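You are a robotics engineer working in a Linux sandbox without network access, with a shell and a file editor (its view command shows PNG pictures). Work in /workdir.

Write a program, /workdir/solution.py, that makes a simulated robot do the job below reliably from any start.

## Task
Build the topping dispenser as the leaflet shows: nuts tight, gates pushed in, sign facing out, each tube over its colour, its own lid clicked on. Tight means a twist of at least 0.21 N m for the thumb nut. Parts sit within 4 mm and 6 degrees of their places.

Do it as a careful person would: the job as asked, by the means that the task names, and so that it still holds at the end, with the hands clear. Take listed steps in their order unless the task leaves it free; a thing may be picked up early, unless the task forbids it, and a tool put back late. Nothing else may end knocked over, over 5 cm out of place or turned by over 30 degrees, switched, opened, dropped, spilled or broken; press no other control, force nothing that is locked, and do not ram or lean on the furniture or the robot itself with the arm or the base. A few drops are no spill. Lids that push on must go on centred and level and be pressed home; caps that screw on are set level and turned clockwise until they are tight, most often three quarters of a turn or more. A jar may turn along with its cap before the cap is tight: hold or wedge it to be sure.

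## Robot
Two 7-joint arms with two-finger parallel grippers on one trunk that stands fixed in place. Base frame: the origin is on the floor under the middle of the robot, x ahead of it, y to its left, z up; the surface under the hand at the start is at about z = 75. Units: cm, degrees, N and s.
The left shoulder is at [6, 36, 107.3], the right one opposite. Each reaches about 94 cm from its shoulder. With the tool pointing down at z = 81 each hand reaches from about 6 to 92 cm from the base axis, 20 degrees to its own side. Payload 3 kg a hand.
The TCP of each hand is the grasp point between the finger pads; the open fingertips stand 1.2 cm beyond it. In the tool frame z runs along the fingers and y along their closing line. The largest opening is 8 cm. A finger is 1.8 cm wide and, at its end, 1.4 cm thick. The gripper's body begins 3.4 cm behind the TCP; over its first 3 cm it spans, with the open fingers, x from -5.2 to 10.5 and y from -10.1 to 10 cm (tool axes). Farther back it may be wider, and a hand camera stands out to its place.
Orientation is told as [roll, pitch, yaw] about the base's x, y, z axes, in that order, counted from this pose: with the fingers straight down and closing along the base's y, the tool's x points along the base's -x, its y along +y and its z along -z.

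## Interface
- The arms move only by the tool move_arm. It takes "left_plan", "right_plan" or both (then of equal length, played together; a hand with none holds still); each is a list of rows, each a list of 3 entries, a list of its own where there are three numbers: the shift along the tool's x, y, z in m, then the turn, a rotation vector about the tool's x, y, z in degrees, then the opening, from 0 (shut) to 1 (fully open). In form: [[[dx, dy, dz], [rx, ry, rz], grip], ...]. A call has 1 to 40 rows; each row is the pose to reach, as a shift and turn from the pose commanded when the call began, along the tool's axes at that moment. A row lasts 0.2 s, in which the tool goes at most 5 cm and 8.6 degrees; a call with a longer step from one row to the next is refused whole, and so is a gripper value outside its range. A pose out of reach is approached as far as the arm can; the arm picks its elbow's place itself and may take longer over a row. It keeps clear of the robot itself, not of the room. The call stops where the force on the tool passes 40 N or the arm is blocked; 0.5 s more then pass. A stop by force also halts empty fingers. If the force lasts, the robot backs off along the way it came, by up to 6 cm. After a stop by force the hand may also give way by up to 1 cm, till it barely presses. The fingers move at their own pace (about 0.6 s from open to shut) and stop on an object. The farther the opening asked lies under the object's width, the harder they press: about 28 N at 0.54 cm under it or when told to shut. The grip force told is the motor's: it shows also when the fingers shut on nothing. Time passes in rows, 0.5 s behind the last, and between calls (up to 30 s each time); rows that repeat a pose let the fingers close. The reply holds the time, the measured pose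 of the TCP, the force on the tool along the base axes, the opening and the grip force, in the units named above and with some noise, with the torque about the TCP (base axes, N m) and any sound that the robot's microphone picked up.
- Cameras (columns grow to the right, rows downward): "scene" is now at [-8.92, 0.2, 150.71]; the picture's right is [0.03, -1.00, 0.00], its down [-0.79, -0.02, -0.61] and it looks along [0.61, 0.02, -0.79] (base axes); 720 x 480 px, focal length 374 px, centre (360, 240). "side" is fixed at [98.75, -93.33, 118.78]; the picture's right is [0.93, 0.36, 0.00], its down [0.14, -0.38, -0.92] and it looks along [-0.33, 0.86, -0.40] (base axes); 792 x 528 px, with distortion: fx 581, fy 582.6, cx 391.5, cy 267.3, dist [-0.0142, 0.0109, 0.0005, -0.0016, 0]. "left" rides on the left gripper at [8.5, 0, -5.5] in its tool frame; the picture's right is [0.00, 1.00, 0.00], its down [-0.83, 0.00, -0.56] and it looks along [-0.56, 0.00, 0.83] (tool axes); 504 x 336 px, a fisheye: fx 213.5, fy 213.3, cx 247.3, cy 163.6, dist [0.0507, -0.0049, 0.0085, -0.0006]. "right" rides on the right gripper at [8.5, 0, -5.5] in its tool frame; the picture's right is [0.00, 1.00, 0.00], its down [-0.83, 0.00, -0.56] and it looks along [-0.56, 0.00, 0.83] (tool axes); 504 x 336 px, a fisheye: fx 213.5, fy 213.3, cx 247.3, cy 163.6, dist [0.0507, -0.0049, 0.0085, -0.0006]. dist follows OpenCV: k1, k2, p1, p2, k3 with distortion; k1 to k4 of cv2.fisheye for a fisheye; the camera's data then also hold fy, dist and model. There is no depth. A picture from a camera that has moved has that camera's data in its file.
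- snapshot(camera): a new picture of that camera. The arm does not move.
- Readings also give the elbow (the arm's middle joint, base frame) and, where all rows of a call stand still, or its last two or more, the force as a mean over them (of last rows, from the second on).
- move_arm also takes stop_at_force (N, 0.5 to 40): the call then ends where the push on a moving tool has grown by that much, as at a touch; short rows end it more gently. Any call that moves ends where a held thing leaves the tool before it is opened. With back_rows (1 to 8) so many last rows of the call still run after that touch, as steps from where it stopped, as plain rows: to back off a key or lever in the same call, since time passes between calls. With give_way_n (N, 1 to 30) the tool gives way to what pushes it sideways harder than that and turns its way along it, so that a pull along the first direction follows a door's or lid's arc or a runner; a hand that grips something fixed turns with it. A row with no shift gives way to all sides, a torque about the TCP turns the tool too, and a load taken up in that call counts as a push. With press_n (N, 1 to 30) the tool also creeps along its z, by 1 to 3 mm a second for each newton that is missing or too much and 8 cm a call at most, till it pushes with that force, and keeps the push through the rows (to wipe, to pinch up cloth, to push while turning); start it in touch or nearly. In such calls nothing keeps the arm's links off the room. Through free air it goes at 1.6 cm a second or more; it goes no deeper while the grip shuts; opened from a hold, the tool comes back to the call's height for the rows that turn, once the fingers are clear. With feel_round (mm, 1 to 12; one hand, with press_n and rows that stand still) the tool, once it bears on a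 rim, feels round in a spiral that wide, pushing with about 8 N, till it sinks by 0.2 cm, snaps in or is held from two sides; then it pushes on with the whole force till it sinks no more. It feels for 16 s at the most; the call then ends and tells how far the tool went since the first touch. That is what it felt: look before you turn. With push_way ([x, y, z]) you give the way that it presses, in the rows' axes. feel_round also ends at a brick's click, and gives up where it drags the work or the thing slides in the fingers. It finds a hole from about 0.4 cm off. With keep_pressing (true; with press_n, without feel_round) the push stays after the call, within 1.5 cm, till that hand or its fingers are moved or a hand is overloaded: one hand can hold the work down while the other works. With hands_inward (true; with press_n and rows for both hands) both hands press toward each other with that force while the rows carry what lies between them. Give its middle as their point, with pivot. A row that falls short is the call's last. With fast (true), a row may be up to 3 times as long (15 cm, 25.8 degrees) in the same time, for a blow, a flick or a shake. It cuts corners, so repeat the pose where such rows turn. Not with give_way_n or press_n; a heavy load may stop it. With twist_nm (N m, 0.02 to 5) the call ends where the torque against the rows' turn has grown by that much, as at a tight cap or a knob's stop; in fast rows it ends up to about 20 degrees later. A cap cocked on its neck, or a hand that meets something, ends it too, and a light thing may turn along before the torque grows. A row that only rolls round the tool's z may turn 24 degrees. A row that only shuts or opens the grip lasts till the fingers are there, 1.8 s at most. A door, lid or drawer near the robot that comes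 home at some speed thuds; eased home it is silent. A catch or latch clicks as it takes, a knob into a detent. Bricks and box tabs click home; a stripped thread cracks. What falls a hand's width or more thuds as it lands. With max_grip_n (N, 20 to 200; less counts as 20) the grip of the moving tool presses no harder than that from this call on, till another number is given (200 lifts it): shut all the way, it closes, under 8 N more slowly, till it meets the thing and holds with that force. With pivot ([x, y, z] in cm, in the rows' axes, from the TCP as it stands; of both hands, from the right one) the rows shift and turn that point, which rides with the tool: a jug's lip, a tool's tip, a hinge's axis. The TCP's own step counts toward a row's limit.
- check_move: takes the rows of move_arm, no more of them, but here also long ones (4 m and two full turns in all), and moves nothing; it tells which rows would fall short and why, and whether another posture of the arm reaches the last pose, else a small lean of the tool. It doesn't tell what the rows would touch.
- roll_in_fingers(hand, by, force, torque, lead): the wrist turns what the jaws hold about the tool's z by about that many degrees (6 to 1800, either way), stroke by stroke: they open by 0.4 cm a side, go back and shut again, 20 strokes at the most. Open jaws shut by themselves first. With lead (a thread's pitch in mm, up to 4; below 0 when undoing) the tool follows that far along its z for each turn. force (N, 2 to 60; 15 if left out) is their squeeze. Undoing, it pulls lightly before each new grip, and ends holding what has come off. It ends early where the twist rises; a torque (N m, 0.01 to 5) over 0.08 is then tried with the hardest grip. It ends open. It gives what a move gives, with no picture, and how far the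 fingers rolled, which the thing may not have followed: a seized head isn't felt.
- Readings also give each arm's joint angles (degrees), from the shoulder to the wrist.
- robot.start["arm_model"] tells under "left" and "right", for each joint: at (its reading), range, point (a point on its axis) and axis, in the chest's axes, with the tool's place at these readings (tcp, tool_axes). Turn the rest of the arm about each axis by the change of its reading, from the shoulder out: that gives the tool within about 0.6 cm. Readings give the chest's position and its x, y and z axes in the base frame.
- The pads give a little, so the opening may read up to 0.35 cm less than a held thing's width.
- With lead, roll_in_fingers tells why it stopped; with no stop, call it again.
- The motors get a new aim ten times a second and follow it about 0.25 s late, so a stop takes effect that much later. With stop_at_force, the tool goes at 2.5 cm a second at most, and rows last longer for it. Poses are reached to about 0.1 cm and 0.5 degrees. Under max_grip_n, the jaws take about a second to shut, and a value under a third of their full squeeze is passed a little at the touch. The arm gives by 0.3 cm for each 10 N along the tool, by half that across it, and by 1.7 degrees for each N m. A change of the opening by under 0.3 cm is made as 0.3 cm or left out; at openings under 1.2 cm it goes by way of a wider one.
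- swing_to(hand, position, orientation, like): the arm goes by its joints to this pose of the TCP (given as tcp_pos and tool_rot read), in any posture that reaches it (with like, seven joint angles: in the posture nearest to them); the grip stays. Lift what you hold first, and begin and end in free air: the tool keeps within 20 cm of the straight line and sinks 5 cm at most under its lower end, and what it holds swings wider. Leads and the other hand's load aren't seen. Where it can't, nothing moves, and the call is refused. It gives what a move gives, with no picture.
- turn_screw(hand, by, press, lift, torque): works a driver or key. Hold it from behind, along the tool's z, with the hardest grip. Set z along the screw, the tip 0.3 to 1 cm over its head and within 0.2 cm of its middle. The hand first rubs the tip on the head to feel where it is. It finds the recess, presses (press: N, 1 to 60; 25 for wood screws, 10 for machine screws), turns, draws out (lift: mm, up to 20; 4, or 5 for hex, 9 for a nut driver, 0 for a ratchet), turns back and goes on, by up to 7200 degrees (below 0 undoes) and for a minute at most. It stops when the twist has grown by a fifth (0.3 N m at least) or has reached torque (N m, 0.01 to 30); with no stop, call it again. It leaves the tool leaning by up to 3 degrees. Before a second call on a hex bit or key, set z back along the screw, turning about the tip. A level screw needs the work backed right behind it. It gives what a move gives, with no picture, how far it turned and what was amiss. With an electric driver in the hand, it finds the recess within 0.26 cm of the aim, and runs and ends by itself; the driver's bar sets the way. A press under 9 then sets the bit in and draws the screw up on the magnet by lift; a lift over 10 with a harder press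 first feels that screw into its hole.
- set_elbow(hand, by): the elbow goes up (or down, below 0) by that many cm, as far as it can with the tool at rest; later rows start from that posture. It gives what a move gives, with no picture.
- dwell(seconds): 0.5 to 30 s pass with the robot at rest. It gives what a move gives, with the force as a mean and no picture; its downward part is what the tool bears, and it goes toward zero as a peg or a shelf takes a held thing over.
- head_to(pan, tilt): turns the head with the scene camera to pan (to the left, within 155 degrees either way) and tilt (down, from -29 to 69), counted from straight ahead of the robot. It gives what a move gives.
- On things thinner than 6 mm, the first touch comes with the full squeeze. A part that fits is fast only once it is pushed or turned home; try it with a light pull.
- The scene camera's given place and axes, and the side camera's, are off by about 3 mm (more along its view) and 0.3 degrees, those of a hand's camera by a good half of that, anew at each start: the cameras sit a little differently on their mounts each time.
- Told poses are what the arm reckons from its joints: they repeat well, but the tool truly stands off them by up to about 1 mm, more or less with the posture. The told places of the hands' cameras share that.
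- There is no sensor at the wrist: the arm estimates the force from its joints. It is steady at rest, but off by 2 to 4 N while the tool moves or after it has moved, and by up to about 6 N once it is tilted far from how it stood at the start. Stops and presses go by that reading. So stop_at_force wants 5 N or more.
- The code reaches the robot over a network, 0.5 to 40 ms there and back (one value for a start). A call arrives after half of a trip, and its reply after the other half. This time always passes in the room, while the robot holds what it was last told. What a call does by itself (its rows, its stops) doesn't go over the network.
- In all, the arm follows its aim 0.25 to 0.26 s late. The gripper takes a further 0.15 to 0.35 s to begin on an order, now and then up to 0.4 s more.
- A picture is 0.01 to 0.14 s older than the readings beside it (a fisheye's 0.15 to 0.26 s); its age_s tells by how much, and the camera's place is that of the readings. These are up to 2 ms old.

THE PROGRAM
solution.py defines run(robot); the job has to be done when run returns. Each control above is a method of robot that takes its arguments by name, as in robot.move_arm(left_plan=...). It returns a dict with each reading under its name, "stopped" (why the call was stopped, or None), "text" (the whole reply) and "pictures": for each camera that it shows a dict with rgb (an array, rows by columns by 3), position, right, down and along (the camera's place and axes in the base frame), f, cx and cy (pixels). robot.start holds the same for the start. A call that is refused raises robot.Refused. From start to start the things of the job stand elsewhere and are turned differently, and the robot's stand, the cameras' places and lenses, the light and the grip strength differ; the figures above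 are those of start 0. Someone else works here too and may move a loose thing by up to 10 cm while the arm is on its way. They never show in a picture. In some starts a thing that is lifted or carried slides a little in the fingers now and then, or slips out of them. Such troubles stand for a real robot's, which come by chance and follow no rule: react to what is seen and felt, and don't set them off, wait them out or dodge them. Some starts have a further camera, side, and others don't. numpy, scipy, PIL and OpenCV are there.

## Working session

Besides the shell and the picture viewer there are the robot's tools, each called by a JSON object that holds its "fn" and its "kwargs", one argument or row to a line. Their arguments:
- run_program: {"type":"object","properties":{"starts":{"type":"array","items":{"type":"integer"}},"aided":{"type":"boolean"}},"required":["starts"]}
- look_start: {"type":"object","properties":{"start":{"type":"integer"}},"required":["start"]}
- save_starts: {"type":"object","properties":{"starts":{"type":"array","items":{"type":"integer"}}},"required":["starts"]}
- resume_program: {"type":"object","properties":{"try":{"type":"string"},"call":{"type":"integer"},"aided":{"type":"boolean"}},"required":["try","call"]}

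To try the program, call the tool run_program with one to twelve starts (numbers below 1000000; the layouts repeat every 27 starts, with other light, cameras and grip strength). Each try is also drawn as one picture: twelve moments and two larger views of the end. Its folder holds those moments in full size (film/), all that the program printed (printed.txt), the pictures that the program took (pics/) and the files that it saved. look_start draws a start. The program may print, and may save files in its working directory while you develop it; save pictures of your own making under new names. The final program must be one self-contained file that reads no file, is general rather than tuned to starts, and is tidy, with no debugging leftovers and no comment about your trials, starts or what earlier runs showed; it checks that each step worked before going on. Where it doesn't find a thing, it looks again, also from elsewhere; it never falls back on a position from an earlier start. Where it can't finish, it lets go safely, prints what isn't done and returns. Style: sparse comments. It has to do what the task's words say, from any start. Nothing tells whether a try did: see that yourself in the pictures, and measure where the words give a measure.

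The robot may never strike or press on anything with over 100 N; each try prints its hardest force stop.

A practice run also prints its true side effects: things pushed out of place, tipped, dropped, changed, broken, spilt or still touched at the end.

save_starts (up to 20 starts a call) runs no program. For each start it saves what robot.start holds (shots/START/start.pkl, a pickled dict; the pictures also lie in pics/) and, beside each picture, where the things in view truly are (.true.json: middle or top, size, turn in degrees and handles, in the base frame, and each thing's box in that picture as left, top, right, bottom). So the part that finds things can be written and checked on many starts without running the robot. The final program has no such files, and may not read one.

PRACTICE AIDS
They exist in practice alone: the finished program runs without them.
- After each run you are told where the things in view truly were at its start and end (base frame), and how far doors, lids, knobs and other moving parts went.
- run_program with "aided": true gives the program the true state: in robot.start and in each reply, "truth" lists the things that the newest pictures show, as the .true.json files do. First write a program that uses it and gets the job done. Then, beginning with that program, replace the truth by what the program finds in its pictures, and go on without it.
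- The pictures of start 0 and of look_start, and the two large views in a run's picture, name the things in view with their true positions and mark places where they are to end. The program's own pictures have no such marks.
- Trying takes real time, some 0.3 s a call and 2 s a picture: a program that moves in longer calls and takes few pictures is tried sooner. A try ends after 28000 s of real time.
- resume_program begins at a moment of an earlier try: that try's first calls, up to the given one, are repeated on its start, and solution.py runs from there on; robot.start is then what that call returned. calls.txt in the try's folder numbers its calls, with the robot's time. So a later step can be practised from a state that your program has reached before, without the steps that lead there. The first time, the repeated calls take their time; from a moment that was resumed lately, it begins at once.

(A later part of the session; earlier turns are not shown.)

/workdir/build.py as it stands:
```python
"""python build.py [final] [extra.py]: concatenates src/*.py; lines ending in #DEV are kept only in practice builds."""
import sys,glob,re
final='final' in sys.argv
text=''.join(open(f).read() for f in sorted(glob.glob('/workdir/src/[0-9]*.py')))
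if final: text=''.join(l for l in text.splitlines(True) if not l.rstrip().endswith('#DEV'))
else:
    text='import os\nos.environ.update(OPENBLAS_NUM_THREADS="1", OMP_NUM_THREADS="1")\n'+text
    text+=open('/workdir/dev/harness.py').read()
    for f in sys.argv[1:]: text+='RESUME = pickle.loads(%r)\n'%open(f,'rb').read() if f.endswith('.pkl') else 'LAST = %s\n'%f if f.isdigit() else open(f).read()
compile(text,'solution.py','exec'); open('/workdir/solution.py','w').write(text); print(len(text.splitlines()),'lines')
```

```bash
cd /workdir && cat dev/dry_stubs.py | head -90; cat dev/dry.py | head -60; python -m pyflakes solution.py 2>&1 | head
```

```text
_take=Worker.take
def _t(s,thing,plan):
    def p():
        g=plan()
        if g: s.rig.robot.width=g.grip.width
        return g
    return _take(s,thing,p)
Worker.take=_t
_relay=Worker.relay
def _r(s,thing,plan): s.rig.robot.notes.append('relay:%d:%s'%(_S['step'],thing.kind.name.split()[-1])); return _relay(s,thing,plan)
Worker.relay=_r
Worker.look_round=lambda *a:[]
Builder.read_sign=lambda *a:None
Builder.squeeze=lambda s,team,sign:100*(15-abs(list(team.values())[0][0,3]))
_dp=Builder.draw_post
def _d(s,draw):
    side,course=draw.side,draw.course; s.rig.robot.width=1.8; a=s.bench.the(STAND).pose; ok=_dp(s,draw); b=s.bench.the(STAND).pose
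    s.rig.robot.notes.append('%s%.0f/%.0f'%(course.__name__[0],np.linalg.norm(post_of(a,side)-post_of(b,side)),apart(a,b)[1])); return ok
Builder.draw_post=_d
_log=log
def log(*a):
    if a[0]=='TROUBLE' or a[0]=='  no way': _S['R'].notes.append('<%d:%s>'%(_S['step'],str(a[1])[-22:]))
    _log(*a)
Worker.sticking_out=lambda *a:0
Rig.look=lambda s,h:type('V',(),dict(sees=lambda *a:np.zeros(1)))()
if os.environ.get('ONCE'): ATTEMPTS=1
Worker.bears_down=lambda *a:True
"""dry.py STATE|layout...: runs the planning and motion logic on a kinematic stand-in, with perfect sight."""
exec(open('/workdir/dev/lib.py').read())
VERB='-v' in sys.argv; _S['quiet']=not VERB
class Dry(FakeRobot):
    width=0
    def answer(s,**k): return dict(stopped=None,text='',**k)
    def put(s,h,pose,q):
        s.rig.reply.update({h.name+'_tcp_pos':pose[:3,3].copy(),h.name+'_tool_rot':Rotation.from_matrix((pose@FINGERS_DOWN)[:3,:3]).as_euler('xyz',True),h.name+'_joint angles':q})
    def move_arm(s,**a):
        s.calls+=1
        for h in s.rig.hands:
            rows=a.get(h.name+'_plan')
            if not rows: continue
            p0=last=h.pose; q=h.reading('joint angles')
            for d,r,g in rows:
                pose=p0@shift(*np.array(d)*100)@turn(*r); dd,da=apart(last,pose); last=pose; s.rows+=1
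                assert dd<5 and da<8.6,('long row',dd,da)
                for _ in range(2):
                    tool,pts,ax=h.chain(q); J=np.vstack([np.radians(np.cross(ax,tool[:3,3]-pts)).T,ax.T]); q=q+J.T@np.linalg.solve(J@J.T+1e-4*np.eye(6),difference(tool,pose))
                s.put(h,pose,q); T=[s.rig.bench.wall]+s.rig.bench.others(h.load,*[t for t in s.rig.bench.every(SIGN) if s.rig.other(h).load is t])
                if dd>.01 or da>.1:
                    own=h.balls(pose,h.gap,(pts[3],pts[4],ax[4]*np.sign(ax[4]@(pts[4]-pts[3])))); rm=s.rig.rooms(own,T)
                    if rm.min()<-.05 and not (g==0 and T[rm.argmin()].kind in (STAND,*LIDS) and not h.load) and T[rm.argmin()].kind is not SIGN: log('HIT',T[rm.argmin()].kind.name,rm.min(),own[(T[rm.argmin()].distance(own[:,:3])-own[:,3]).argmin(),3],h.gap,[(f.name,f.lineno) for f in traceback.extract_stack()[4:-3]]); s.hits[(_S['step'],T[rm.argmin()].kind.name)]=round(min(rm.min(),s.hits.get((_S['step'],T[rm.argmin()].kind.name),0)),1)
            s.rig.reply[h.name+'_finger_gap']=g*8 if g else s.width
        return s.answer()
    def set_elbow(s,hand,by):
        h=s.rig.hands[hand=='right']; s.put(h,h.pose,np.array(h.posture(h.pose)[0])); return s.answer()
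    def swing_to(s,hand,**a): return s.set_elbow(hand,0)
    def roll_in_fingers(s,hand,**a): s.rig.reply[hand+'_finger_gap']=3.75; return {'stopped':'torque asked for','text':'','fingers rolled':2200}
    def dwell(s,**a): return s.answer()
Rig.call=_call; Rig.look=lambda s,h:None
Worker.refit=lambda *a,**k:True; Worker.check_hold=lambda *a,**k:None; examine=lambda kind,pose,*a,**k:Thing(kind,pose)
exec(open('/workdir/dev/dry_stubs.py').read())
def dry(name):
    R=_S['R']=Dry(); R.calls=R.rows=0; R.hits={}; t0=time.time(); _S['step']=-1
    if '/' in name: B=builder(name); first=int(name[-2:])
    else:
        B=Builder(FakeRobot()); b=B.bench=B.rig.bench=bench(name); B.planner=Planner(B.rig); first=1
        if not b.every(SIGN): b.things.append(Thing(SIGN,b.the(HOLDER).pose@IN_HOLDER))
        sg=[t for t in truth(name) if 'sign' in t['name']][0]
        if abs(wrapped(yaw_of(b.the(HOLDER).pose)-sg['yaw']))>90: b.the(HOLDER).pose=b.the(HOLDER).pose@turn(z=180)
        b.the(SIGN).pose=b.the(HOLDER).pose@IN_HOLDER; b.the(SIGN).parent=b.the(HOLDER)
        for t in b.things:
            if t.kind in SMALL+LARGE and tilt_of(t.pose)<5: t.pose[2,3]=75+(.65 if t.pose[2,3]>75.35 else 0)
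    R.rig=B.rig; B.rig.robot=R
    if '/' not in name:
        for h in B.rig.hands: R.put(h,h.rest,np.array(h.posture(h.rest)[0]))
    out='ok'; notes=R.notes=[]
    for k,(nm,step) in enumerate(B.steps()):
        if k<first or k>LAST: continue
        _S['step']=k; log('STEP',k,nm); tag=name.split('/')[-1].split('_')[0]
        if tag!='state' and not os.environ.get('NOSAVE'): pickle.dump(_state(B),open('/workdir/runs/dry/%s_%02d.pkl'%(tag,k),'wb'))
        try: B.persist(step)
        except Trouble as e:
            out='FAIL %d %s: %s [%s]'%(k,nm,e,' '.join(f.name for f in traceback.extract_tb(e.__traceback__)[2:]))
            if VERB: traceback.print_exc()
            break
    print(name,out,'calls',R.calls,'rows',R.rows,'%.0fs'%(time.time()-t0),' '.join(notes),' '.join('!%d:%s%.1f'%(a,b,v) for (a,b),v in R.hits.items()),flush=True); return B
LAST=int(os.environ.get('LAST',99))
if __name__=='__main__':
python3.13: No module named pyflakes
```

```bash
cd /workdir && (NOSAVE=1 LAST=13 timeout 100 python dev/dry.py 047_start158/state_12 2>&1 | tail -3 &  NOSAVE=1 LAST=3 timeout 100 python dev/dry.py 047_start160/state_02 2>&1 | tail -3; wait)
```

```text
047_start160/state_02 ok calls 33 rows 187 12s  
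047_start158/state_12 ok calls 89 rows 523 35s relay:13:gate !12:thumb nut-1.1 !13:thumb nut-1.1
```

```bash
cd /workdir && rm -rf /tmp/src_049 && cp -r src /tmp/src_049 && python build.py && grep -n "TIME_CAP" solution.py
```

```text
3252 lines
3204:    if _S['file'] and time.time() - _S['t0'] > globals().get('TIME_CAP', 6200): raise _TimeUp()
```

{"fn": "run_program", "kwargs": {
  "starts": [169,170,171,172,173,174,175,176,177,178,180,185]
}}

```text
start 169: the program ran to its end; ended at 3098 s after 1317 calls; force stops 0; side effects: none; picture: runs/049_start169/film.png
truly, at the start (base frame, cm): dispenser stand middle [63.2, -21.1, 80.9], turned -88.0 degrees; crumb tray middle [45.5, 2.2, 75.8], turned -118.0 degrees; dispenser bridge middle [75.3, -22.7, 75.8], turned -90.0 degrees; topping sign middle [64.5, 8.5, 76.9], turned -85.0 degrees; topping cup middle [53.0, 20.5, 76.6], turned -110.0 degrees; valve body middle [65.5, -46.0, 78.3], turned -89.0 degrees; slide gate middle [51.8, -75.4, 76.3], turned -88.0 degrees; chocolate chip tube middle [87.8, -58.8, 79.6], turned -13.0 degrees; topping cup middle [74.8, 0.9, 76.6], turned 148.0 degrees; valve body middle [55.6, -48.2, 77.7], turned -25.0 degrees; slide gate middle [51.2, -29.2, 76.3], turned -111.0 degrees; sprinkle tube middle [44.5, -47.9, 79.6], turned 83.0 degrees; topping cup middle [50.1, -16.0, 76.6], turned 103.0 degrees; valve body middle [86.9, -70.6, 77.7], turned 108.0 degrees; slide gate middle [47.1, -59.1, 76.3], turned -142.0 degrees; pistachio tube middle [68.6, -75.4, 79.6], turned -40.0 degrees
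truly, at the end (base frame, cm): dispenser stand middle [46.0, 5.4, 80.9], turned 111.0 degrees; crumb tray middle [45.3, 5.1, 77.4], turned -69.0 degrees; dispenser bridge middle [45.4, 5.1, 85.2], turned -69.0 degrees; topping sign middle [50.5, 7.2, 77.9], turned 111.0 degrees; topping cup middle [45.4, 5.1, 78.6], turned -103.0 degrees; valve body middle [45.4, 5.2, 86.1], turned 111.0 degrees; slide gate middle [46.1, 5.4, 87.4], turned 111.0 degrees; chocolate chip tube middle [48.2, -2.0, 92.1], turned 99.0 degrees; topping cup middle [42.5, 12.3, 78.6], turned 140.0 degrees; valve body middle [48.2, -2.0, 86.1], turned -69.0 degrees; slide gate middle [43.4, 12.4, 87.4], turned 112.0 degrees; sprinkle tube middle [45.5, 5.2, 92.1], turned -179.0 degrees; topping cup middle [48.0, -1.9, 78.6], turned 139.0 degrees; valve body middle [42.7, 12.2, 86.1], turned -68.0 degrees; slide gate middle [48.8, -1.7, 87.4], turned 111.0 degrees; pistachio tube middle [42.8, 12.2, 92.1], turned 46.0 degrees

start 170: the program ran to its end; ended at 1945 s after 868 calls; force stops 0; side effects: none; picture: runs/049_start170/film.png
truly, at the start (base frame, cm): dispenser stand middle [63.2, 6.8, 80.9], turned 91.0 degrees; crumb tray middle [86.3, -23.5, 75.8], turned -89.0 degrees; dispenser bridge middle [49.7, 7.7, 75.8], turned 87.0 degrees; topping sign middle [59.6, -21.3, 76.9], turned 62.0 degrees; topping cup middle [46.6, -40.7, 76.6], turned 25.0 degrees; valve body middle [33.5, 47.0, 77.7], turned 122.0 degrees; slide gate middle [86.5, 3.3, 76.3], turned -117.0 degrees; chocolate chip tube middle [72.1, 41.7, 79.6], turned -63.0 degrees; topping cup middle [76.8, -2.0, 76.6], turned -151.0 degrees; valve body middle [82.9, 54.5, 77.7],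 turned -89.0 degrees; slide gate middle [81.0, 19.1, 76.3], turned 103.0 degrees; sprinkle tube middle [53.6, 33.3, 80.3], turned 89.0 degrees; topping cup middle [33.8, -13.4, 76.6], turned 115.0 degrees; valve body middle [44.8, 42.5, 77.7], turned 157.0 degrees; slide gate middle [86.6, 34.5, 76.3], turned 148.0 degrees; pistachio tube middle [70.0, 52.1, 79.6], turned 166.0 degrees
truly, at the end (base frame, cm): dispenser stand middle [61.6, 6.4, 80.9], turned 90.0 degrees; crumb tray middle [60.9, 6.4, 77.4], turned -90.0 degrees; dispenser bridge middle [60.8, 6.4, 85.2], turned 90.0 degrees; topping sign middle [66.5, 6.5, 77.9], turned 90.0 degrees; topping cup middle [60.9, -1.3, 78.6], turned 70.0 degrees; valve body middle [60.9, 13.9, 86.1], turned 90.0 degrees; slide gate middle [61.5, 6.4, 87.4], turned 89.0 degrees; chocolate chip tube middle [60.9, -1.2, 92.1], turned -78.0 degrees; topping cup middle [60.9, 6.4, 78.6], turned -152.0 degrees; valve body middle [60.9, -1.2, 86.1], turned 90.0 degrees; slide gate middle [61.6, -1.2, 87.4], turned 90.0 degrees; sprinkle tube middle [60.8, 6.5, 92.1], turned 28.0 degrees; topping cup middle [61.0, 13.8, 78.6], turned 70.0 degrees; valve body middle [60.8, 6.4, 86.1], turned 89.0 degrees; slide gate middle [61.5, 13.9, 87.4], turned 90.0 degrees; pistachio tube middle [60.9, 13.9, 92.1], turned 45.0 degrees

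start 171: the program ran to its end; ended at 2617 s after 1118 calls; force stops 0; side effects: none; picture: runs/049_start171/film.png
truly, at the start (base frame, cm): dispenser stand middle [57.2, -19.0, 80.9], turned -90.0 degrees; crumb tray middle [45.4, 5.3, 75.8], turned 165.0 degrees; dispenser bridge middle [70.9, -24.1, 75.8], turned -93.0 degrees; topping sign middle [65.4, 6.9, 76.9], turned -89.0 degrees; topping cup middle [69.7, 22.7, 76.6], turned -87.0 degrees; valve body middle [40.7, -55.5, 77.7], turned -177.0 degrees; slide gate middle [54.7, -52.9, 76.3], turned -80.0 degrees; chocolate chip tube middle [52.3, -75.6, 79.6], turned -169.0 degrees; topping cup middle [75.7, 30.1, 76.6], turned 176.0 degrees; valve body middle [62.4, -76.7, 77.7], turned 157.0 degrees; slide gate middle [39.4, -33.7, 76.3], turned -113.0 degrees; sprinkle tube middle [75.0, -46.2, 80.3], turned -90.0 degrees; topping cup middle [43.0, -17.5, 76.6], turned -82.0 degrees; valve body middle [52.7, -41.5, 77.7], turned 96.0 degrees; slide gate middle [47.8, -62.9, 76.3], turned 153.0 degrees; pistachio tube middle [73.5, -72.5, 79.6], turned -97.0 degrees
truly, at the end (base frame, cm): dispenser stand middle [42.8, 14.9, 80.9], turned 110.0 degrees; crumb tray middle [42.2, 14.8, 77.4], turned -70.0 degrees; dispenser bridge middle [42.1, 14.8, 85.2], turned -70.0 degrees; topping sign middle [47.3, 16.7, 77.9], turned 110.0 degrees; topping cup middle [42.3, 14.7, 78.6], turned -82.0 degrees; valve body middle [42.1, 14.8, 86.1], turned -69.0 degrees; slide gate middle [42.7, 15.0, 87.4], turned 111.0 degrees; chocolate chip tube middle [44.9, 7.6, 92.1], turned -22.0 degrees; topping cup middle [44.8, 7.7, 78.6], turned -44.0 degrees; valve body middle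 [39.6, 21.9, 86.1], turned -69.0 degrees; slide gate middle [40.2, 22.1, 87.4], turned 111.0 degrees; sprinkle tube middle [42.0, 14.7, 92.1], turned 21.0 degrees; topping cup middle [39.5, 21.9, 78.6], turned -9.0 degrees; valve body middle [44.9, 7.7, 86.1], turned -69.0 degrees; slide gate middle [45.5, 7.9, 87.4], turned 111.0 degrees; pistachio tube middle [39.6, 21.9, 92.1], turned -2.0 degrees

start 172: the program ran to its end; ended at 2124 s after 911 calls; force stops 0; side effects: none; picture: runs/049_start172/film.png
truly, at the start (base frame, cm): dispenser stand middle [63.2, 7.4, 80.9], turned 80.0 degrees; crumb tray middle [82.8, -14.1, 75.8], turned -119.0 degrees; dispenser bridge middle [50.0, 8.4, 75.8], turned 90.0 degrees; topping sign middle [65.3, -22.8, 76.9], turned 98.0 degrees; topping cup middle [59.7, -37.4, 76.6], turned -138.0 degrees; valve body middle [72.6, 47.6, 77.7], turned -49.0 degrees; slide gate middle [80.0, 28.8, 76.3], turned -125.0 degrees; chocolate chip tube middle [49.7, 60.7, 79.6], turned 16.0 degrees; topping cup middle [55.2, -18.7, 76.6], turned 55.0 degrees; valve body middle [57.8, 57.2, 77.7], turned 177.0 degrees; slide gate middle [37.8, 46.6, 76.3], turned -149.0 degrees; sprinkle tube middle [50.0, 31.2, 80.3], turned 90.0 degrees; topping cup middle [52.5, -27.6, 76.6], turned 173.0 degrees; valve body middle [65.1, 48.1, 77.7], turned -3.0 degrees; slide gate middle [82.9, 15.4, 76.3], turned 87.0 degrees; pistachio tube middle [69.7, 33.9, 79.6], turned -69.0 degrees
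truly, at the end (base frame, cm): dispenser stand middle [63.1, 7.4, 80.9], turned 80.0 degrees; crumb tray middle [62.5, 7.6, 77.4], turned -100.0 degrees; dispenser bridge middle [62.4, 7.5, 85.2], turned 79.0 degrees; topping sign middle [68.0, 6.5, 77.9], turned 80.0 degrees; topping cup middle [61.1, 0.0, 78.6], turned -88.0 degrees; valve body middle [62.4, 7.5, 86.1], turned -100.0 degrees; slide gate middle [64.5, 14.8, 87.4], turned 79.0 degrees; chocolate chip tube middle [61.1, -0.1, 92.1], turned -61.0 degrees; topping cup middle [62.6, 7.6, 78.6], turned 59.0 degrees; valve body middle [63.8, 14.9, 86.1], turned 79.0 degrees; slide gate middle [61.7, -0.2, 87.4], turned 80.0 degrees; sprinkle tube middle [62.5, 7.5, 92.1], turned 105.0 degrees; topping cup middle [63.9, 15.0, 78.6], turned 103.0 degrees; valve body middle [61.1, 0.0, 86.1], turned -101.0 degrees; slide gate middle [63.1, 7.3, 87.4], turned 80.0 degrees; pistachio tube middle [63.9, 14.9, 92.1], turned -149.0 degrees

start 173: the program ran to its end; ended at 2483 s after 1081 calls; force stops 0; side effects: none; picture: runs/049_start173/film.png
truly, at the start (base frame, cm): dispenser stand middle [66.9, 4.5, 80.9], turned 88.0 degrees; crumb tray middle [88.7, -33.6, 75.8], turned -77.0 degrees; dispenser bridge middle [55.0, 3.4, 75.8], turned 90.0 degrees; topping sign middle [68.0, -28.4, 76.9], turned 117.0 degrees; topping cup middle [41.6, -19.3, 76.6], turned 3.0 degrees; valve body middle [79.2, 3.2, 77.7], turned -28.0 degrees; slide gate middle [87.6, 25.7, 76.3], turned 72.0 degrees; chocolate chip tube middle [57.0, 42.4, 80.3], turned 86.0 degrees; topping cup middle [56.1, -37.1, 76.6], turned -31.0 degrees; valve body middle [83.4, 37.9, 77.7], turned -18.0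 degrees; slide gate middle [80.8, 51.1, 76.3], turned 153.0 degrees; sprinkle tube middle [56.0, 26.1, 80.3], turned 86.0 degrees; topping cup middle [65.1, -16.4, 76.6], turned 90.0 degrees; valve body middle [72.8, 56.1, 77.7], turned 142.0 degrees; slide gate middle [49.1, 47.7, 76.3], turned -174.0 degrees; pistachio tube middle [42.2, 38.2, 79.6], turned 130.0 degrees
truly, at the end (base frame, cm): dispenser stand middle [63.4, 4.6, 80.9], turned 90.0 degrees; crumb tray middle [62.8, 4.6, 77.4], turned -90.0 degrees; dispenser bridge middle [62.8, 4.6, 85.2], turned 90.0 degrees; topping sign middle [68.3, 4.6, 77.9], turned 90.0 degrees; topping cup middle [62.9, 12.2, 78.6], turned 4.0 degrees; valve body middle [62.7, 12.2, 86.1], turned -90.0 degrees; slide gate middle [63.4, 12.2, 87.4], turned 90.0 degrees; chocolate chip tube middle [62.8, -2.9, 92.1], turned 56.0 degrees; topping cup middle [62.8, -3.0, 78.6], turned 27.0 degrees; valve body middle [62.8, -2.9, 86.1], turned -90.0 degrees; slide gate middle [63.5, 4.7, 87.4], turned 90.0 degrees; sprinkle tube middle [62.9, 4.7, 92.1], turned 72.0 degrees; topping cup middle [62.8, 4.6, 78.6], turned 45.0 degrees; valve body middle [62.8, 4.7, 86.1], turned 90.0 degrees; slide gate middle [63.4, -2.9, 87.4], turned 90.0 degrees; pistachio tube middle [62.8, 12.1, 92.1], turned 176.0 degrees

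start 174: the program ran to its end; ended at 2118 s after 930 calls; force stops 0; side effects: none; picture: runs/049_start174/film.png
truly, at the start (base frame, cm): dispenser stand middle [65.2, 8.4, 80.9], turned 90.0 degrees; crumb tray middle [79.7, -28.6, 75.8], turned -117.0 degrees; dispenser bridge middle [53.2, 10.0, 75.8], turned 89.0 degrees; topping sign middle [56.0, -20.7, 76.9], turned 85.0 degrees; topping cup middle [77.3, -10.1, 76.6], turned 22.0 degrees; valve body middle [50.4, 56.3, 77.4], turned 12.0 degrees; slide gate middle [78.9, 24.0, 76.3], turned 32.0 degrees; chocolate chip tube middle [77.9, 60.4, 79.6], turned -55.0 degrees; topping cup middle [45.9, -27.7, 76.6], turned -70.0 degrees; valve body middle [31.6, 51.0, 77.7], turned -108.0 degrees; slide gate middle [79.3, 48.8, 76.3], turned -89.0 degrees; sprinkle tube middle [36.7, 41.0, 79.6], turned 115.0 degrees; topping cup middle [30.8, -17.5, 76.6], turned 22.0 degrees; valve body middle [76.5, 10.7, 77.7], turned 20.0 degrees; slide gate middle [66.4, 46.5, 76.3], turned 168.0 degrees; pistachio tube middle [50.0, 39.4, 80.3], turned 90.0 degrees
truly, at the end (base frame, cm): dispenser stand middle [62.6, 8.2, 80.9], turned 81.0 degrees; crumb tray middle [62.0, 8.4, 77.4], turned -99.0 degrees; dispenser bridge middle [62.0, 8.4, 85.2], turned -99.0 degrees; topping sign middle [67.5, 7.5, 77.9], turned 81.0 degrees; topping cup middle [60.8, 0.9, 78.6], turned 58.0 degrees; valve body middle [63.2, 15.9, 86.1], turned 80.0 degrees; slide gate middle [62.6, 8.2, 87.4], turned 81.0 degrees; chocolate chip tube middle [60.8, 0.9, 92.1], turned 176.0 degrees; topping cup middle [62.1, 8.5, 78.6], turned -64.0 degrees; valve body middle [61.9, 8.3, 86.1], turned -99.0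 degrees; slide gate middle [63.9, 15.8, 87.4], turned 80.0 degrees; sprinkle tube middle [62.0, 8.3, 92.1], turned -149.0 degrees; topping cup middle [63.3, 16.0, 78.6], turned -168.0 degrees; valve body middle [60.8, 0.9, 86.1], turned 81.0 degrees; slide gate middle [61.5, 0.8, 87.4], turned 81.0 degrees; pistachio tube middle [63.3, 16.0, 92.1], turned 21.0 degrees

start 175: the program ran to its end; ended at 2136 s after 971 calls; force stops 0; side effects: none; picture: runs/049_start175/film.png
truly, at the start (base frame, cm): dispenser stand middle [73.8, 18.2, 80.9], turned -178.0 degrees; crumb tray middle [70.4, -24.4, 75.8], turned 97.0 degrees; dispenser bridge middle [61.3, 3.3, 75.8], turned -179.0 degrees; topping sign middle [60.2, -23.0, 76.9], turned 87.0 degrees; topping cup middle [51.8, -39.8, 76.6], turned 66.0 degrees; valve body middle [67.2, 42.4, 77.7], turned 8.0 degrees; slide gate middle [48.6, 23.8, 76.3], turned -68.0 degrees; chocolate chip tube middle [63.6, 29.9, 79.6], turned 81.0 degrees; topping cup middle [44.8, -20.5, 76.6], turned 30.0 degrees; valve body middle [78.7, 59.2, 77.7], turned 21.0 degrees; slide gate middle [48.5, 60.0, 76.3], turned 48.0 degrees; sprinkle tube middle [50.0, 31.2, 80.3], turned 90.0 degrees; topping cup middle [82.2, -9.3, 76.6], turned -13.0 degrees; valve body middle [37.7, 48.3, 77.7], turned -28.0 degrees; slide gate middle [70.1, 49.7, 76.3], turned 99.0 degrees; pistachio tube middle [80.4, 44.7, 79.6], turned 176.0 degrees
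truly, at the end (base frame, cm): dispenser stand middle [60.6, 4.0, 80.9], turned 96.0 degrees; crumb tray middle [59.9, 3.9, 77.4], turned 96.0 degrees; dispenser bridge middle [59.9, 4.0, 85.2], turned -84.0 degrees; topping sign middle [65.4, 4.5, 77.9], turned 96.0 degrees; topping cup middle [60.7, -3.6, 78.6], turned 116.0 degrees; valve body middle [60.6, -3.5, 86.1], turned -85.0 degrees; slide gate middle [61.3, -3.5, 87.4], turned 95.0 degrees; chocolate chip tube middle [60.7, -3.5, 92.1], turned 60.0 degrees; topping cup middle [59.9, 4.0, 78.6], turned 80.0 degrees; valve body middle [59.1, 11.5, 86.1], turned -84.0 degrees; slide gate middle [59.8, 11.6, 87.4], turned 96.0 degrees; sprinkle tube middle [59.9, 3.9, 92.1], turned 37.0 degrees; topping cup middle [59.1, 11.5, 78.6], turned 23.0 degrees; valve body middle [59.9, 4.0, 86.1], turned -84.0 degrees; slide gate middle [60.6, 4.1, 87.4], turned 96.0 degrees; pistachio tube middle [59.1, 11.6, 92.1], turned 119.0 degrees

start 176: the program ran to its end; ended at 2282 s after 989 calls; force stops 0; side effects: none; picture: runs/049_start176/film.png
truly, at the start (base frame, cm): dispenser stand middle [83.5, 9.8, 80.9], turned 155.0 degrees; crumb tray middle [79.4, -20.2, 75.8], turned 163.0 degrees; dispenser bridge middle [48.8, 8.5, 75.8], turned 87.0 degrees; topping sign middle [60.5, -23.7, 76.9], turned 84.0 degrees; topping cup middle [47.6, -32.5, 76.6], turned 96.0 degrees; valve body middle [76.9, 38.6, 77.7], turned 126.0 degrees; slide gate middle [71.3, 54.9, 76.3], turned 89.0 degrees; chocolate chip tube middle [50.8, 48.1, 80.3], turned 93.0 degrees; topping cup middle [51.0, -43.5, 76.6], turned 96.0 degrees; valve body middle [39.2, 51.3, 77.7], turned -84.0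 degrees; slide gate middle [61.6, 57.3, 76.3], turned -124.0 degrees; sprinkle tube middle [87.0, 36.2, 79.6], turned -12.0 degrees; topping cup middle [48.0, -12.4, 76.6], turned -21.0 degrees; valve body middle [58.7, 48.5, 78.3], turned 93.0 degrees; slide gate middle [82.3, 46.2, 76.3], turned 112.0 degrees; pistachio tube middle [51.2, 39.9, 80.3], turned 93.0 degrees
truly, at the end (base frame, cm): dispenser stand middle [62.1, 5.6, 80.9], turned 87.0 degrees; crumb tray middle [61.4, 5.7, 77.4], turned -92.0 degrees; dispenser bridge middle [61.5, 5.7, 85.2], turned 87.0 degrees; topping sign middle [67.0, 5.3, 77.9], turned 87.0 degrees; topping cup middle [61.7, 13.3, 78.6], turned 49.0 degrees; valve body middle [61.2, -2.0, 86.1], turned 88.0 degrees; slide gate middle [61.9, -2.0, 87.4], turned 88.0 degrees; chocolate chip tube middle [61.2, -2.0, 92.1], turned 2.0 degrees; topping cup middle [61.5, 5.8, 78.6], turned 139.0 degrees; valve body middle [61.8, 13.3, 86.1], turned 88.0 degrees; slide gate middle [62.2, 5.7, 87.4], turned 88.0 degrees; sprinkle tube middle [61.6, 5.6, 92.1], turned -58.0 degrees; topping cup middle [61.2, -1.8, 78.6], turned 8.0 degrees; valve body middle [61.5, 5.7, 86.1], turned -92.0 degrees; slide gate middle [62.5, 13.3, 87.4], turned 88.0 degrees; pistachio tube middle [61.8, 13.3, 92.1], turned 31.0 degrees

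start 177: the program ran to its end; ended at 707 s after 187 calls; force stops 0; side effects: none; picture: runs/049_start177/film.png
truly, at the start (base frame, cm): dispenser stand middle [80.8, -4.6, 80.9], turned 43.0 degrees; crumb tray middle [79.0, -38.2, 75.8], turned -86.0 degrees; dispenser bridge middle [51.6, -10.5, 75.8], turned 90.0 degrees; topping sign middle [64.0, -32.6, 76.9], turned 63.0 degrees; topping cup middle [55.0, -36.9, 76.6], turned 4.0 degrees; valve body middle [82.3, 17.6, 77.7], turned 115.0 degrees; slide gate middle [68.1, 15.7, 76.3], turned -88.0 degrees; chocolate chip tube middle [60.4, 48.9, 79.6], turned -18.0 degrees; topping cup middle [49.6, -46.3, 76.6], turned 61.0 degrees; valve body middle [81.0, 43.7, 77.7], turned -138.0 degrees; slide gate middle [37.2, 31.1, 76.3], turned 122.0 degrees; sprinkle tube middle [65.4, 25.1, 79.6], turned -120.0 degrees; topping cup middle [60.9, -4.0, 76.6], turned -3.0 degrees; valve body middle [58.0, 37.6, 78.3], turned 90.0 degrees; slide gate middle [36.6, 41.5, 76.3], turned -9.0 degrees; pistachio tube middle [79.3, 33.1, 79.6], turned -70.0 degrees
truly, at the end (base frame, cm): dispenser stand middle [75.5, -8.9, 80.9], turned 43.0 degrees; crumb tray middle [79.0, -38.2, 75.8], turned -86.0 degrees; dispenser bridge middle [51.6, -10.5, 75.8], turned 90.0 degrees; topping sign middle [63.6, -46.5, 76.9], turned 0.0 degrees; topping cup middle [55.0, -36.9, 76.6], turned 4.0 degrees; valve body middle [82.3, 17.6, 77.7], turned 115.0 degrees; slide gate middle [68.1, 15.7, 76.3], turned -88.0 degrees; chocolate chip tube middle [60.4, 48.9, 79.6], turned -18.0 degrees; topping cup middle [49.6, -46.3, 76.6], turned 61.0 degrees; valve body middle [81.0, 43.7, 77.7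], turned -138.0 degrees; slide gate middle [37.2, 31.1, 76.3], turned 122.0 degrees; sprinkle tube middle [65.4, 25.1, 79.6], turned -120.0 degrees; topping cup middle [39.6, -25.5, 76.6], turned -78.0 degrees; valve body middle [58.0, 37.6, 78.3], turned 90.0 degrees; slide gate middle [36.6, 41.5, 76.3], turned -9.0 degrees; pistachio tube middle [79.3, 33.1, 79.6], turned -70.0 degrees
Stopped, because the stand doesn't come within reach. Not done: stand, crumb tray, cup, cup, cup, bridge, thumb nut, thumb nut, valve body, valve body, valve body, slide gate, slide gate, slide gate, tube, tube, tube, brown lid, pink lid, green lid, sign, putting the sign's holder back.

start 178: the program ran to its end; ended at 1906 s after 862 calls; force stops 0; side effects: none; picture: runs/049_start178/film.png
truly, at the start (base frame, cm): dispenser stand middle [61.3, 6.9, 80.9], turned 87.0 degrees; crumb tray middle [83.0, -14.0, 75.8], turned -7.0 degrees; dispenser bridge middle [50.0, 8.4, 75.8], turned 90.0 degrees; topping sign middle [61.2, -21.7, 76.9], turned 91.0 degrees; topping cup middle [78.9, -29.7, 76.6], turned -176.0 degrees; valve body middle [40.5, 42.0, 77.7], turned -135.0 degrees; slide gate middle [68.3, 38.7, 76.3], turned 126.0 degrees; chocolate chip tube middle [70.7, 30.5, 79.6], turned 90.0 degrees; topping cup middle [30.7, -17.1, 76.6], turned -118.0 degrees; valve body middle [91.5, 29.5, 77.7], turned -136.0 degrees; slide gate middle [91.1, 43.4, 76.3], turned -149.0 degrees; sprinkle tube middle [51.4, 30.4, 80.3], turned 93.0 degrees; topping cup middle [44.1, -25.9, 76.6], turned 153.0 degrees; valve body middle [55.9, 55.3, 77.7], turned 174.0 degrees; slide gate middle [79.7, 51.4, 76.3], turned -28.0 degrees; pistachio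 tube middle [89.4, 20.7, 79.6], turned 56.0 degrees
truly, at the end (base frame, cm): dispenser stand middle [61.3, 7.0, 80.9], turned 87.0 degrees; crumb tray middle [60.6, 7.1, 77.4], turned 87.0 degrees; dispenser bridge middle [60.6, 7.1, 85.2], turned 87.0 degrees; topping sign middle [66.2, 6.8, 77.9], turned 87.0 degrees; topping cup middle [60.2, -0.5, 78.6], turned -119.0 degrees; valve body middle [60.1, -0.5, 86.1], turned -93.0 degrees; slide gate middle [61.8, 14.6, 87.4], turned 86.0 degrees; chocolate chip tube middle [60.1, -0.5, 92.1], turned 56.0 degrees; topping cup middle [61.1, 14.7, 78.6], turned -122.0 degrees; valve body middle [61.1, 14.6, 86.1], turned 86.0 degrees; slide gate middle [60.8, -0.5, 87.4], turned 87.0 degrees; sprinkle tube middle [60.6, 7.1, 92.1], turned 32.0 degrees; topping cup middle [60.6, 7.0, 78.6], turned 164.0 degrees; valve body middle [60.5, 7.1, 86.1], turned 87.0 degrees; slide gate middle [61.2, 7.1, 87.4], turned 87.0 degrees; pistachio tube middle [61.1, 14.6, 92.1], turned 37.0 degrees

start 180: the program ran to its end; ended at 2098 s after 897 calls; force stops 0; side effects: none; picture: runs/049_start180/film.png
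truly, at the start (base frame, cm): dispenser stand middle [74.6, 4.6, 80.9], turned 37.0 degrees; crumb tray middle [77.6, -21.4, 75.8], turned -32.0 degrees; dispenser bridge middle [51.0, 10.4, 75.8], turned 95.0 degrees; topping sign middle [60.8, -25.5, 76.9], turned 100.0 degrees; topping cup middle [38.0, -36.2, 76.6], turned 131.0 degrees; valve body middle [75.2, 28.0, 77.7], turned -74.0 degrees; slide gate middle [85.6, 51.5, 76.3], turned 69.0 degrees; chocolate chip tube middle [50.0, 47.6, 80.3], turned 90.0 degrees; topping cup middle [48.4, -25.6, 76.6], turned 66.0 degrees; valve body middle [52.5, 57.4, 77.7], turned 55.0 degrees; slide gate middle [76.6, 40.4, 76.3], turned -87.0 degrees; sprinkle tube middle [44.4, 40.6, 79.6], turned 100.0 degrees; topping cup middle [52.4, -11.5, 76.6], turned 7.0 degrees; valve body middle [58.0, 47.6, 78.3], turned 90.0 degrees; slide gate middle [76.3, 53.4, 76.3], turned -177.0 degrees; pistachio tube middle [41.4, 49.6, 79.6], turned 86.0 degrees
truly, at the end (base frame, cm): dispenser stand middle [63.5, 4.6, 80.9], turned 92.0 degrees; crumb tray middle [62.9, 4.6, 77.4], turned 92.0 degrees; dispenser bridge middle [62.8, 4.7, 85.2], turned 91.0 degrees; topping sign middle [68.4, 4.8, 77.9], turned 92.0 degrees; topping cup middle [62.6, 12.3, 78.6], turned 84.0 degrees; valve body middle [63.0, -2.9, 86.1], turned -89.0 degrees; slide gate middle [63.6, -2.9, 87.4], turned 91.0 degrees; chocolate chip tube middle [63.0, -2.9, 92.1], turned 46.0 degrees; topping cup middle [63.0, 4.7, 78.6], turned 84.0 degrees; valve body middle [62.8, 4.6, 86.1], turned 92.0 degrees; slide gate middle [63.3, 12.3, 87.4], turned 91.0 degrees; sprinkle tube middle [62.9, 4.6, 92.1], turned 71.0 degrees; topping cup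 middle [63.2, -3.0, 78.6], turned 39.0 degrees; valve body middle [62.6, 12.2, 86.1], turned 91.0 degrees; slide gate middle [63.5, 4.6, 87.4], turned 91.0 degrees; pistachio tube middle [62.5, 12.2, 92.1], turned 12.0 degrees

start 185: the program ran to its end; ended at 2018 s after 688 calls; force stops 0; side effects: none; picture: runs/049_start185/film.png
truly, at the start (base frame, cm): dispenser stand middle [62.5, -24.2, 80.9], turned -89.0 degrees; crumb tray middle [47.9, 14.5, 75.8], turned 99.0 degrees; dispenser bridge middle [75.4, -21.8, 75.8], turned -84.0 degrees; topping sign middle [68.0, 6.9, 76.9], turned -97.0 degrees; topping cup middle [47.9, -14.6, 76.6], turned -81.0 degrees; valve body middle [59.8, -46.6, 77.7], turned -38.0 degrees; slide gate middle [41.3, -39.0, 76.3], turned 91.0 degrees; chocolate chip tube middle [80.5, -67.8, 79.6], turned 41.0 degrees; topping cup middle [86.9, 2.1, 76.6], turned -171.0 degrees; valve body middle [68.1, -54.2, 78.3], turned -90.0 degrees; slide gate middle [58.0, -72.1, 76.3], turned -173.0 degrees; sprinkle tube middle [86.2, -54.1, 79.6], turned 38.0 degrees; topping cup middle [71.9, 27.7, 76.6], turned -2.0 degrees; valve body middle [69.6, -69.9, 77.7], turned -51.0 degrees; slide gate middle [55.8, -61.3, 76.3], turned 125.0 degrees; pistachio tube middle [51.2, -70.9, 79.6], turned 165.0 degrees
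truly, at the end (base frame, cm): dispenser stand middle [46.0, 9.0, 80.9], turned 111.0 degrees; crumb tray middle [45.4, 8.7, 77.4], turned 111.0 degrees; dispenser bridge middle [75.4, -21.8, 75.8], turned -84.0 degrees; topping sign middle [68.0, 6.9, 76.9], turned -97.0 degrees; topping cup middle [45.3, 8.7, 78.6], turned 1.0 degrees; valve body middle [59.8, -46.6, 77.7], turned -38.0 degrees; slide gate middle [41.3, -39.0, 76.3], turned 91.0 degrees; chocolate chip tube middle [80.5, -67.8, 79.6], turned 41.0 degrees; topping cup middle [94.4, 3.8, 76.6], turned -177.0 degrees; valve body middle [68.1, -54.2, 78.3], turned -90.0 degrees; slide gate middle [58.0, -72.1, 76.3], turned -173.0 degrees; sprinkle tube middle [86.2, -54.1, 79.6], turned 38.0 degrees; topping cup middle [48.0, 1.6, 78.6], turned 138.0 degrees; valve body middle [69.6, -69.9, 77.7], turned -51.0 degrees; slide gate middle [55.8, -61.3, 76.3], turned 125.0 degrees; pistachio tube middle [51.2, -70.9, 79.6], turned 165.0 degrees
Stopped, because the cup can't be found. Not done: cup, bridge, thumb nut, thumb nut, valve body, valve body, valve body, slide gate, slide gate, slide gate, tube, tube, tube, brown lid, pink lid, green lid, sign, putting the sign's holder back.
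```

```bash
cd /workdir && for d in runs/049_start*; do echo "== $d snaps $(grep -c 'pressed.*snap' $d/log.txt) $(tail -1 $d/log.txt)"; grep -E "TROUBLE" $d/log.txt | cut -c1-160; done
```

```text
== runs/049_start169 snaps 3 [1317 4236s] end; cpu 470.20
[912 3104s] TROUBLE the camera can't make out the brown lid
[1006 3317s] TROUBLE the camera can't make out the brown lid
[1096 3597s] TROUBLE the pink lid doesn't go home
[1146 3759s] TROUBLE a move wouldn't be safe for the arm
== runs/049_start170 snaps 3 [868 3078s] end; cpu 253.76
== runs/049_start171 snaps 3 [1118 4034s] end; cpu 360.36
[638 2259s] TROUBLE the stand has given way
[665 2315s] TROUBLE the slide gate has slipped
== runs/049_start172 snaps 3 [911 3284s] end; cpu 294.56
[545 2066s] TROUBLE the slide gate has slipped
[633 2348s] TROUBLE the tube has slipped
== runs/049_start173 snaps 3 [1081 3700s] end; cpu 386.49
[113 504s] TROUBLE the crumb tray has slipped
[420 1498s] TROUBLE the valve body has slipped
[541 1806s] TROUBLE the slide gate has slipped
[647 2189s] TROUBLE the slide gate has slipped
[822 2961s] TROUBLE the tube has slipped
== runs/049_start174 snaps 3 [930 3328s] end; cpu 286.31
== runs/049_start175 snaps 3 [971 3289s] end; cpu 276.22
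[690 2582s] TROUBLE the tube has slipped
== runs/049_start176 snaps 3 [989 3462s] end; cpu 311.37
== runs/049_start177 snaps 0 [187 1512s] end; cpu 597.94
[123 558s] TROUBLE the stand doesn't come within reach
[130 734s] TROUBLE the stand doesn't come within reach
[137 861s] TROUBLE the stand doesn't come within reach
[144 955s] TROUBLE the stand doesn't come within reach
[151 1036s] TROUBLE the stand doesn't come within reach
[158 1108s] TROUBLE the stand doesn't come within reach
[165 1210s] TROUBLE the stand doesn't come within reach
[172 1300s] TROUBLE the stand doesn't come within reach
[179 1389s] TROUBLE the stand doesn't come within reach
[186 1495s] TROUBLE the stand doesn't come within reach
== runs/049_start178 snaps 3 [862 3115s] end; cpu 239.36
== runs/049_start180 snaps 3 [897 3393s] end; cpu 305.76
[360 1307s] TROUBLE the valve body has slipped
== runs/049_start185 snaps 0 [688 2457s] end; cpu 754.24
[225 732s] TROUBLE the fingers didn't shut well on the cup
[248 828s] TROUBLE there is no way to take the cup
[261 912s] TROUBLE there is no way to take the cup
[289 1031s] TROUBLE there is no way to take the cup
[344 1258s] TROUBLE there is no way to take the cup
[395 1500s] TROUBLE there is no way to take the cup
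[462 1758s] TROUBLE there is no way to take the cup
[519 1964s] TROUBLE there is no way to take the cup
[606 2226s] TROUBLE the fingers didn't shut well on the cup
[687 2453s] TROUBLE the cup can't be found
```

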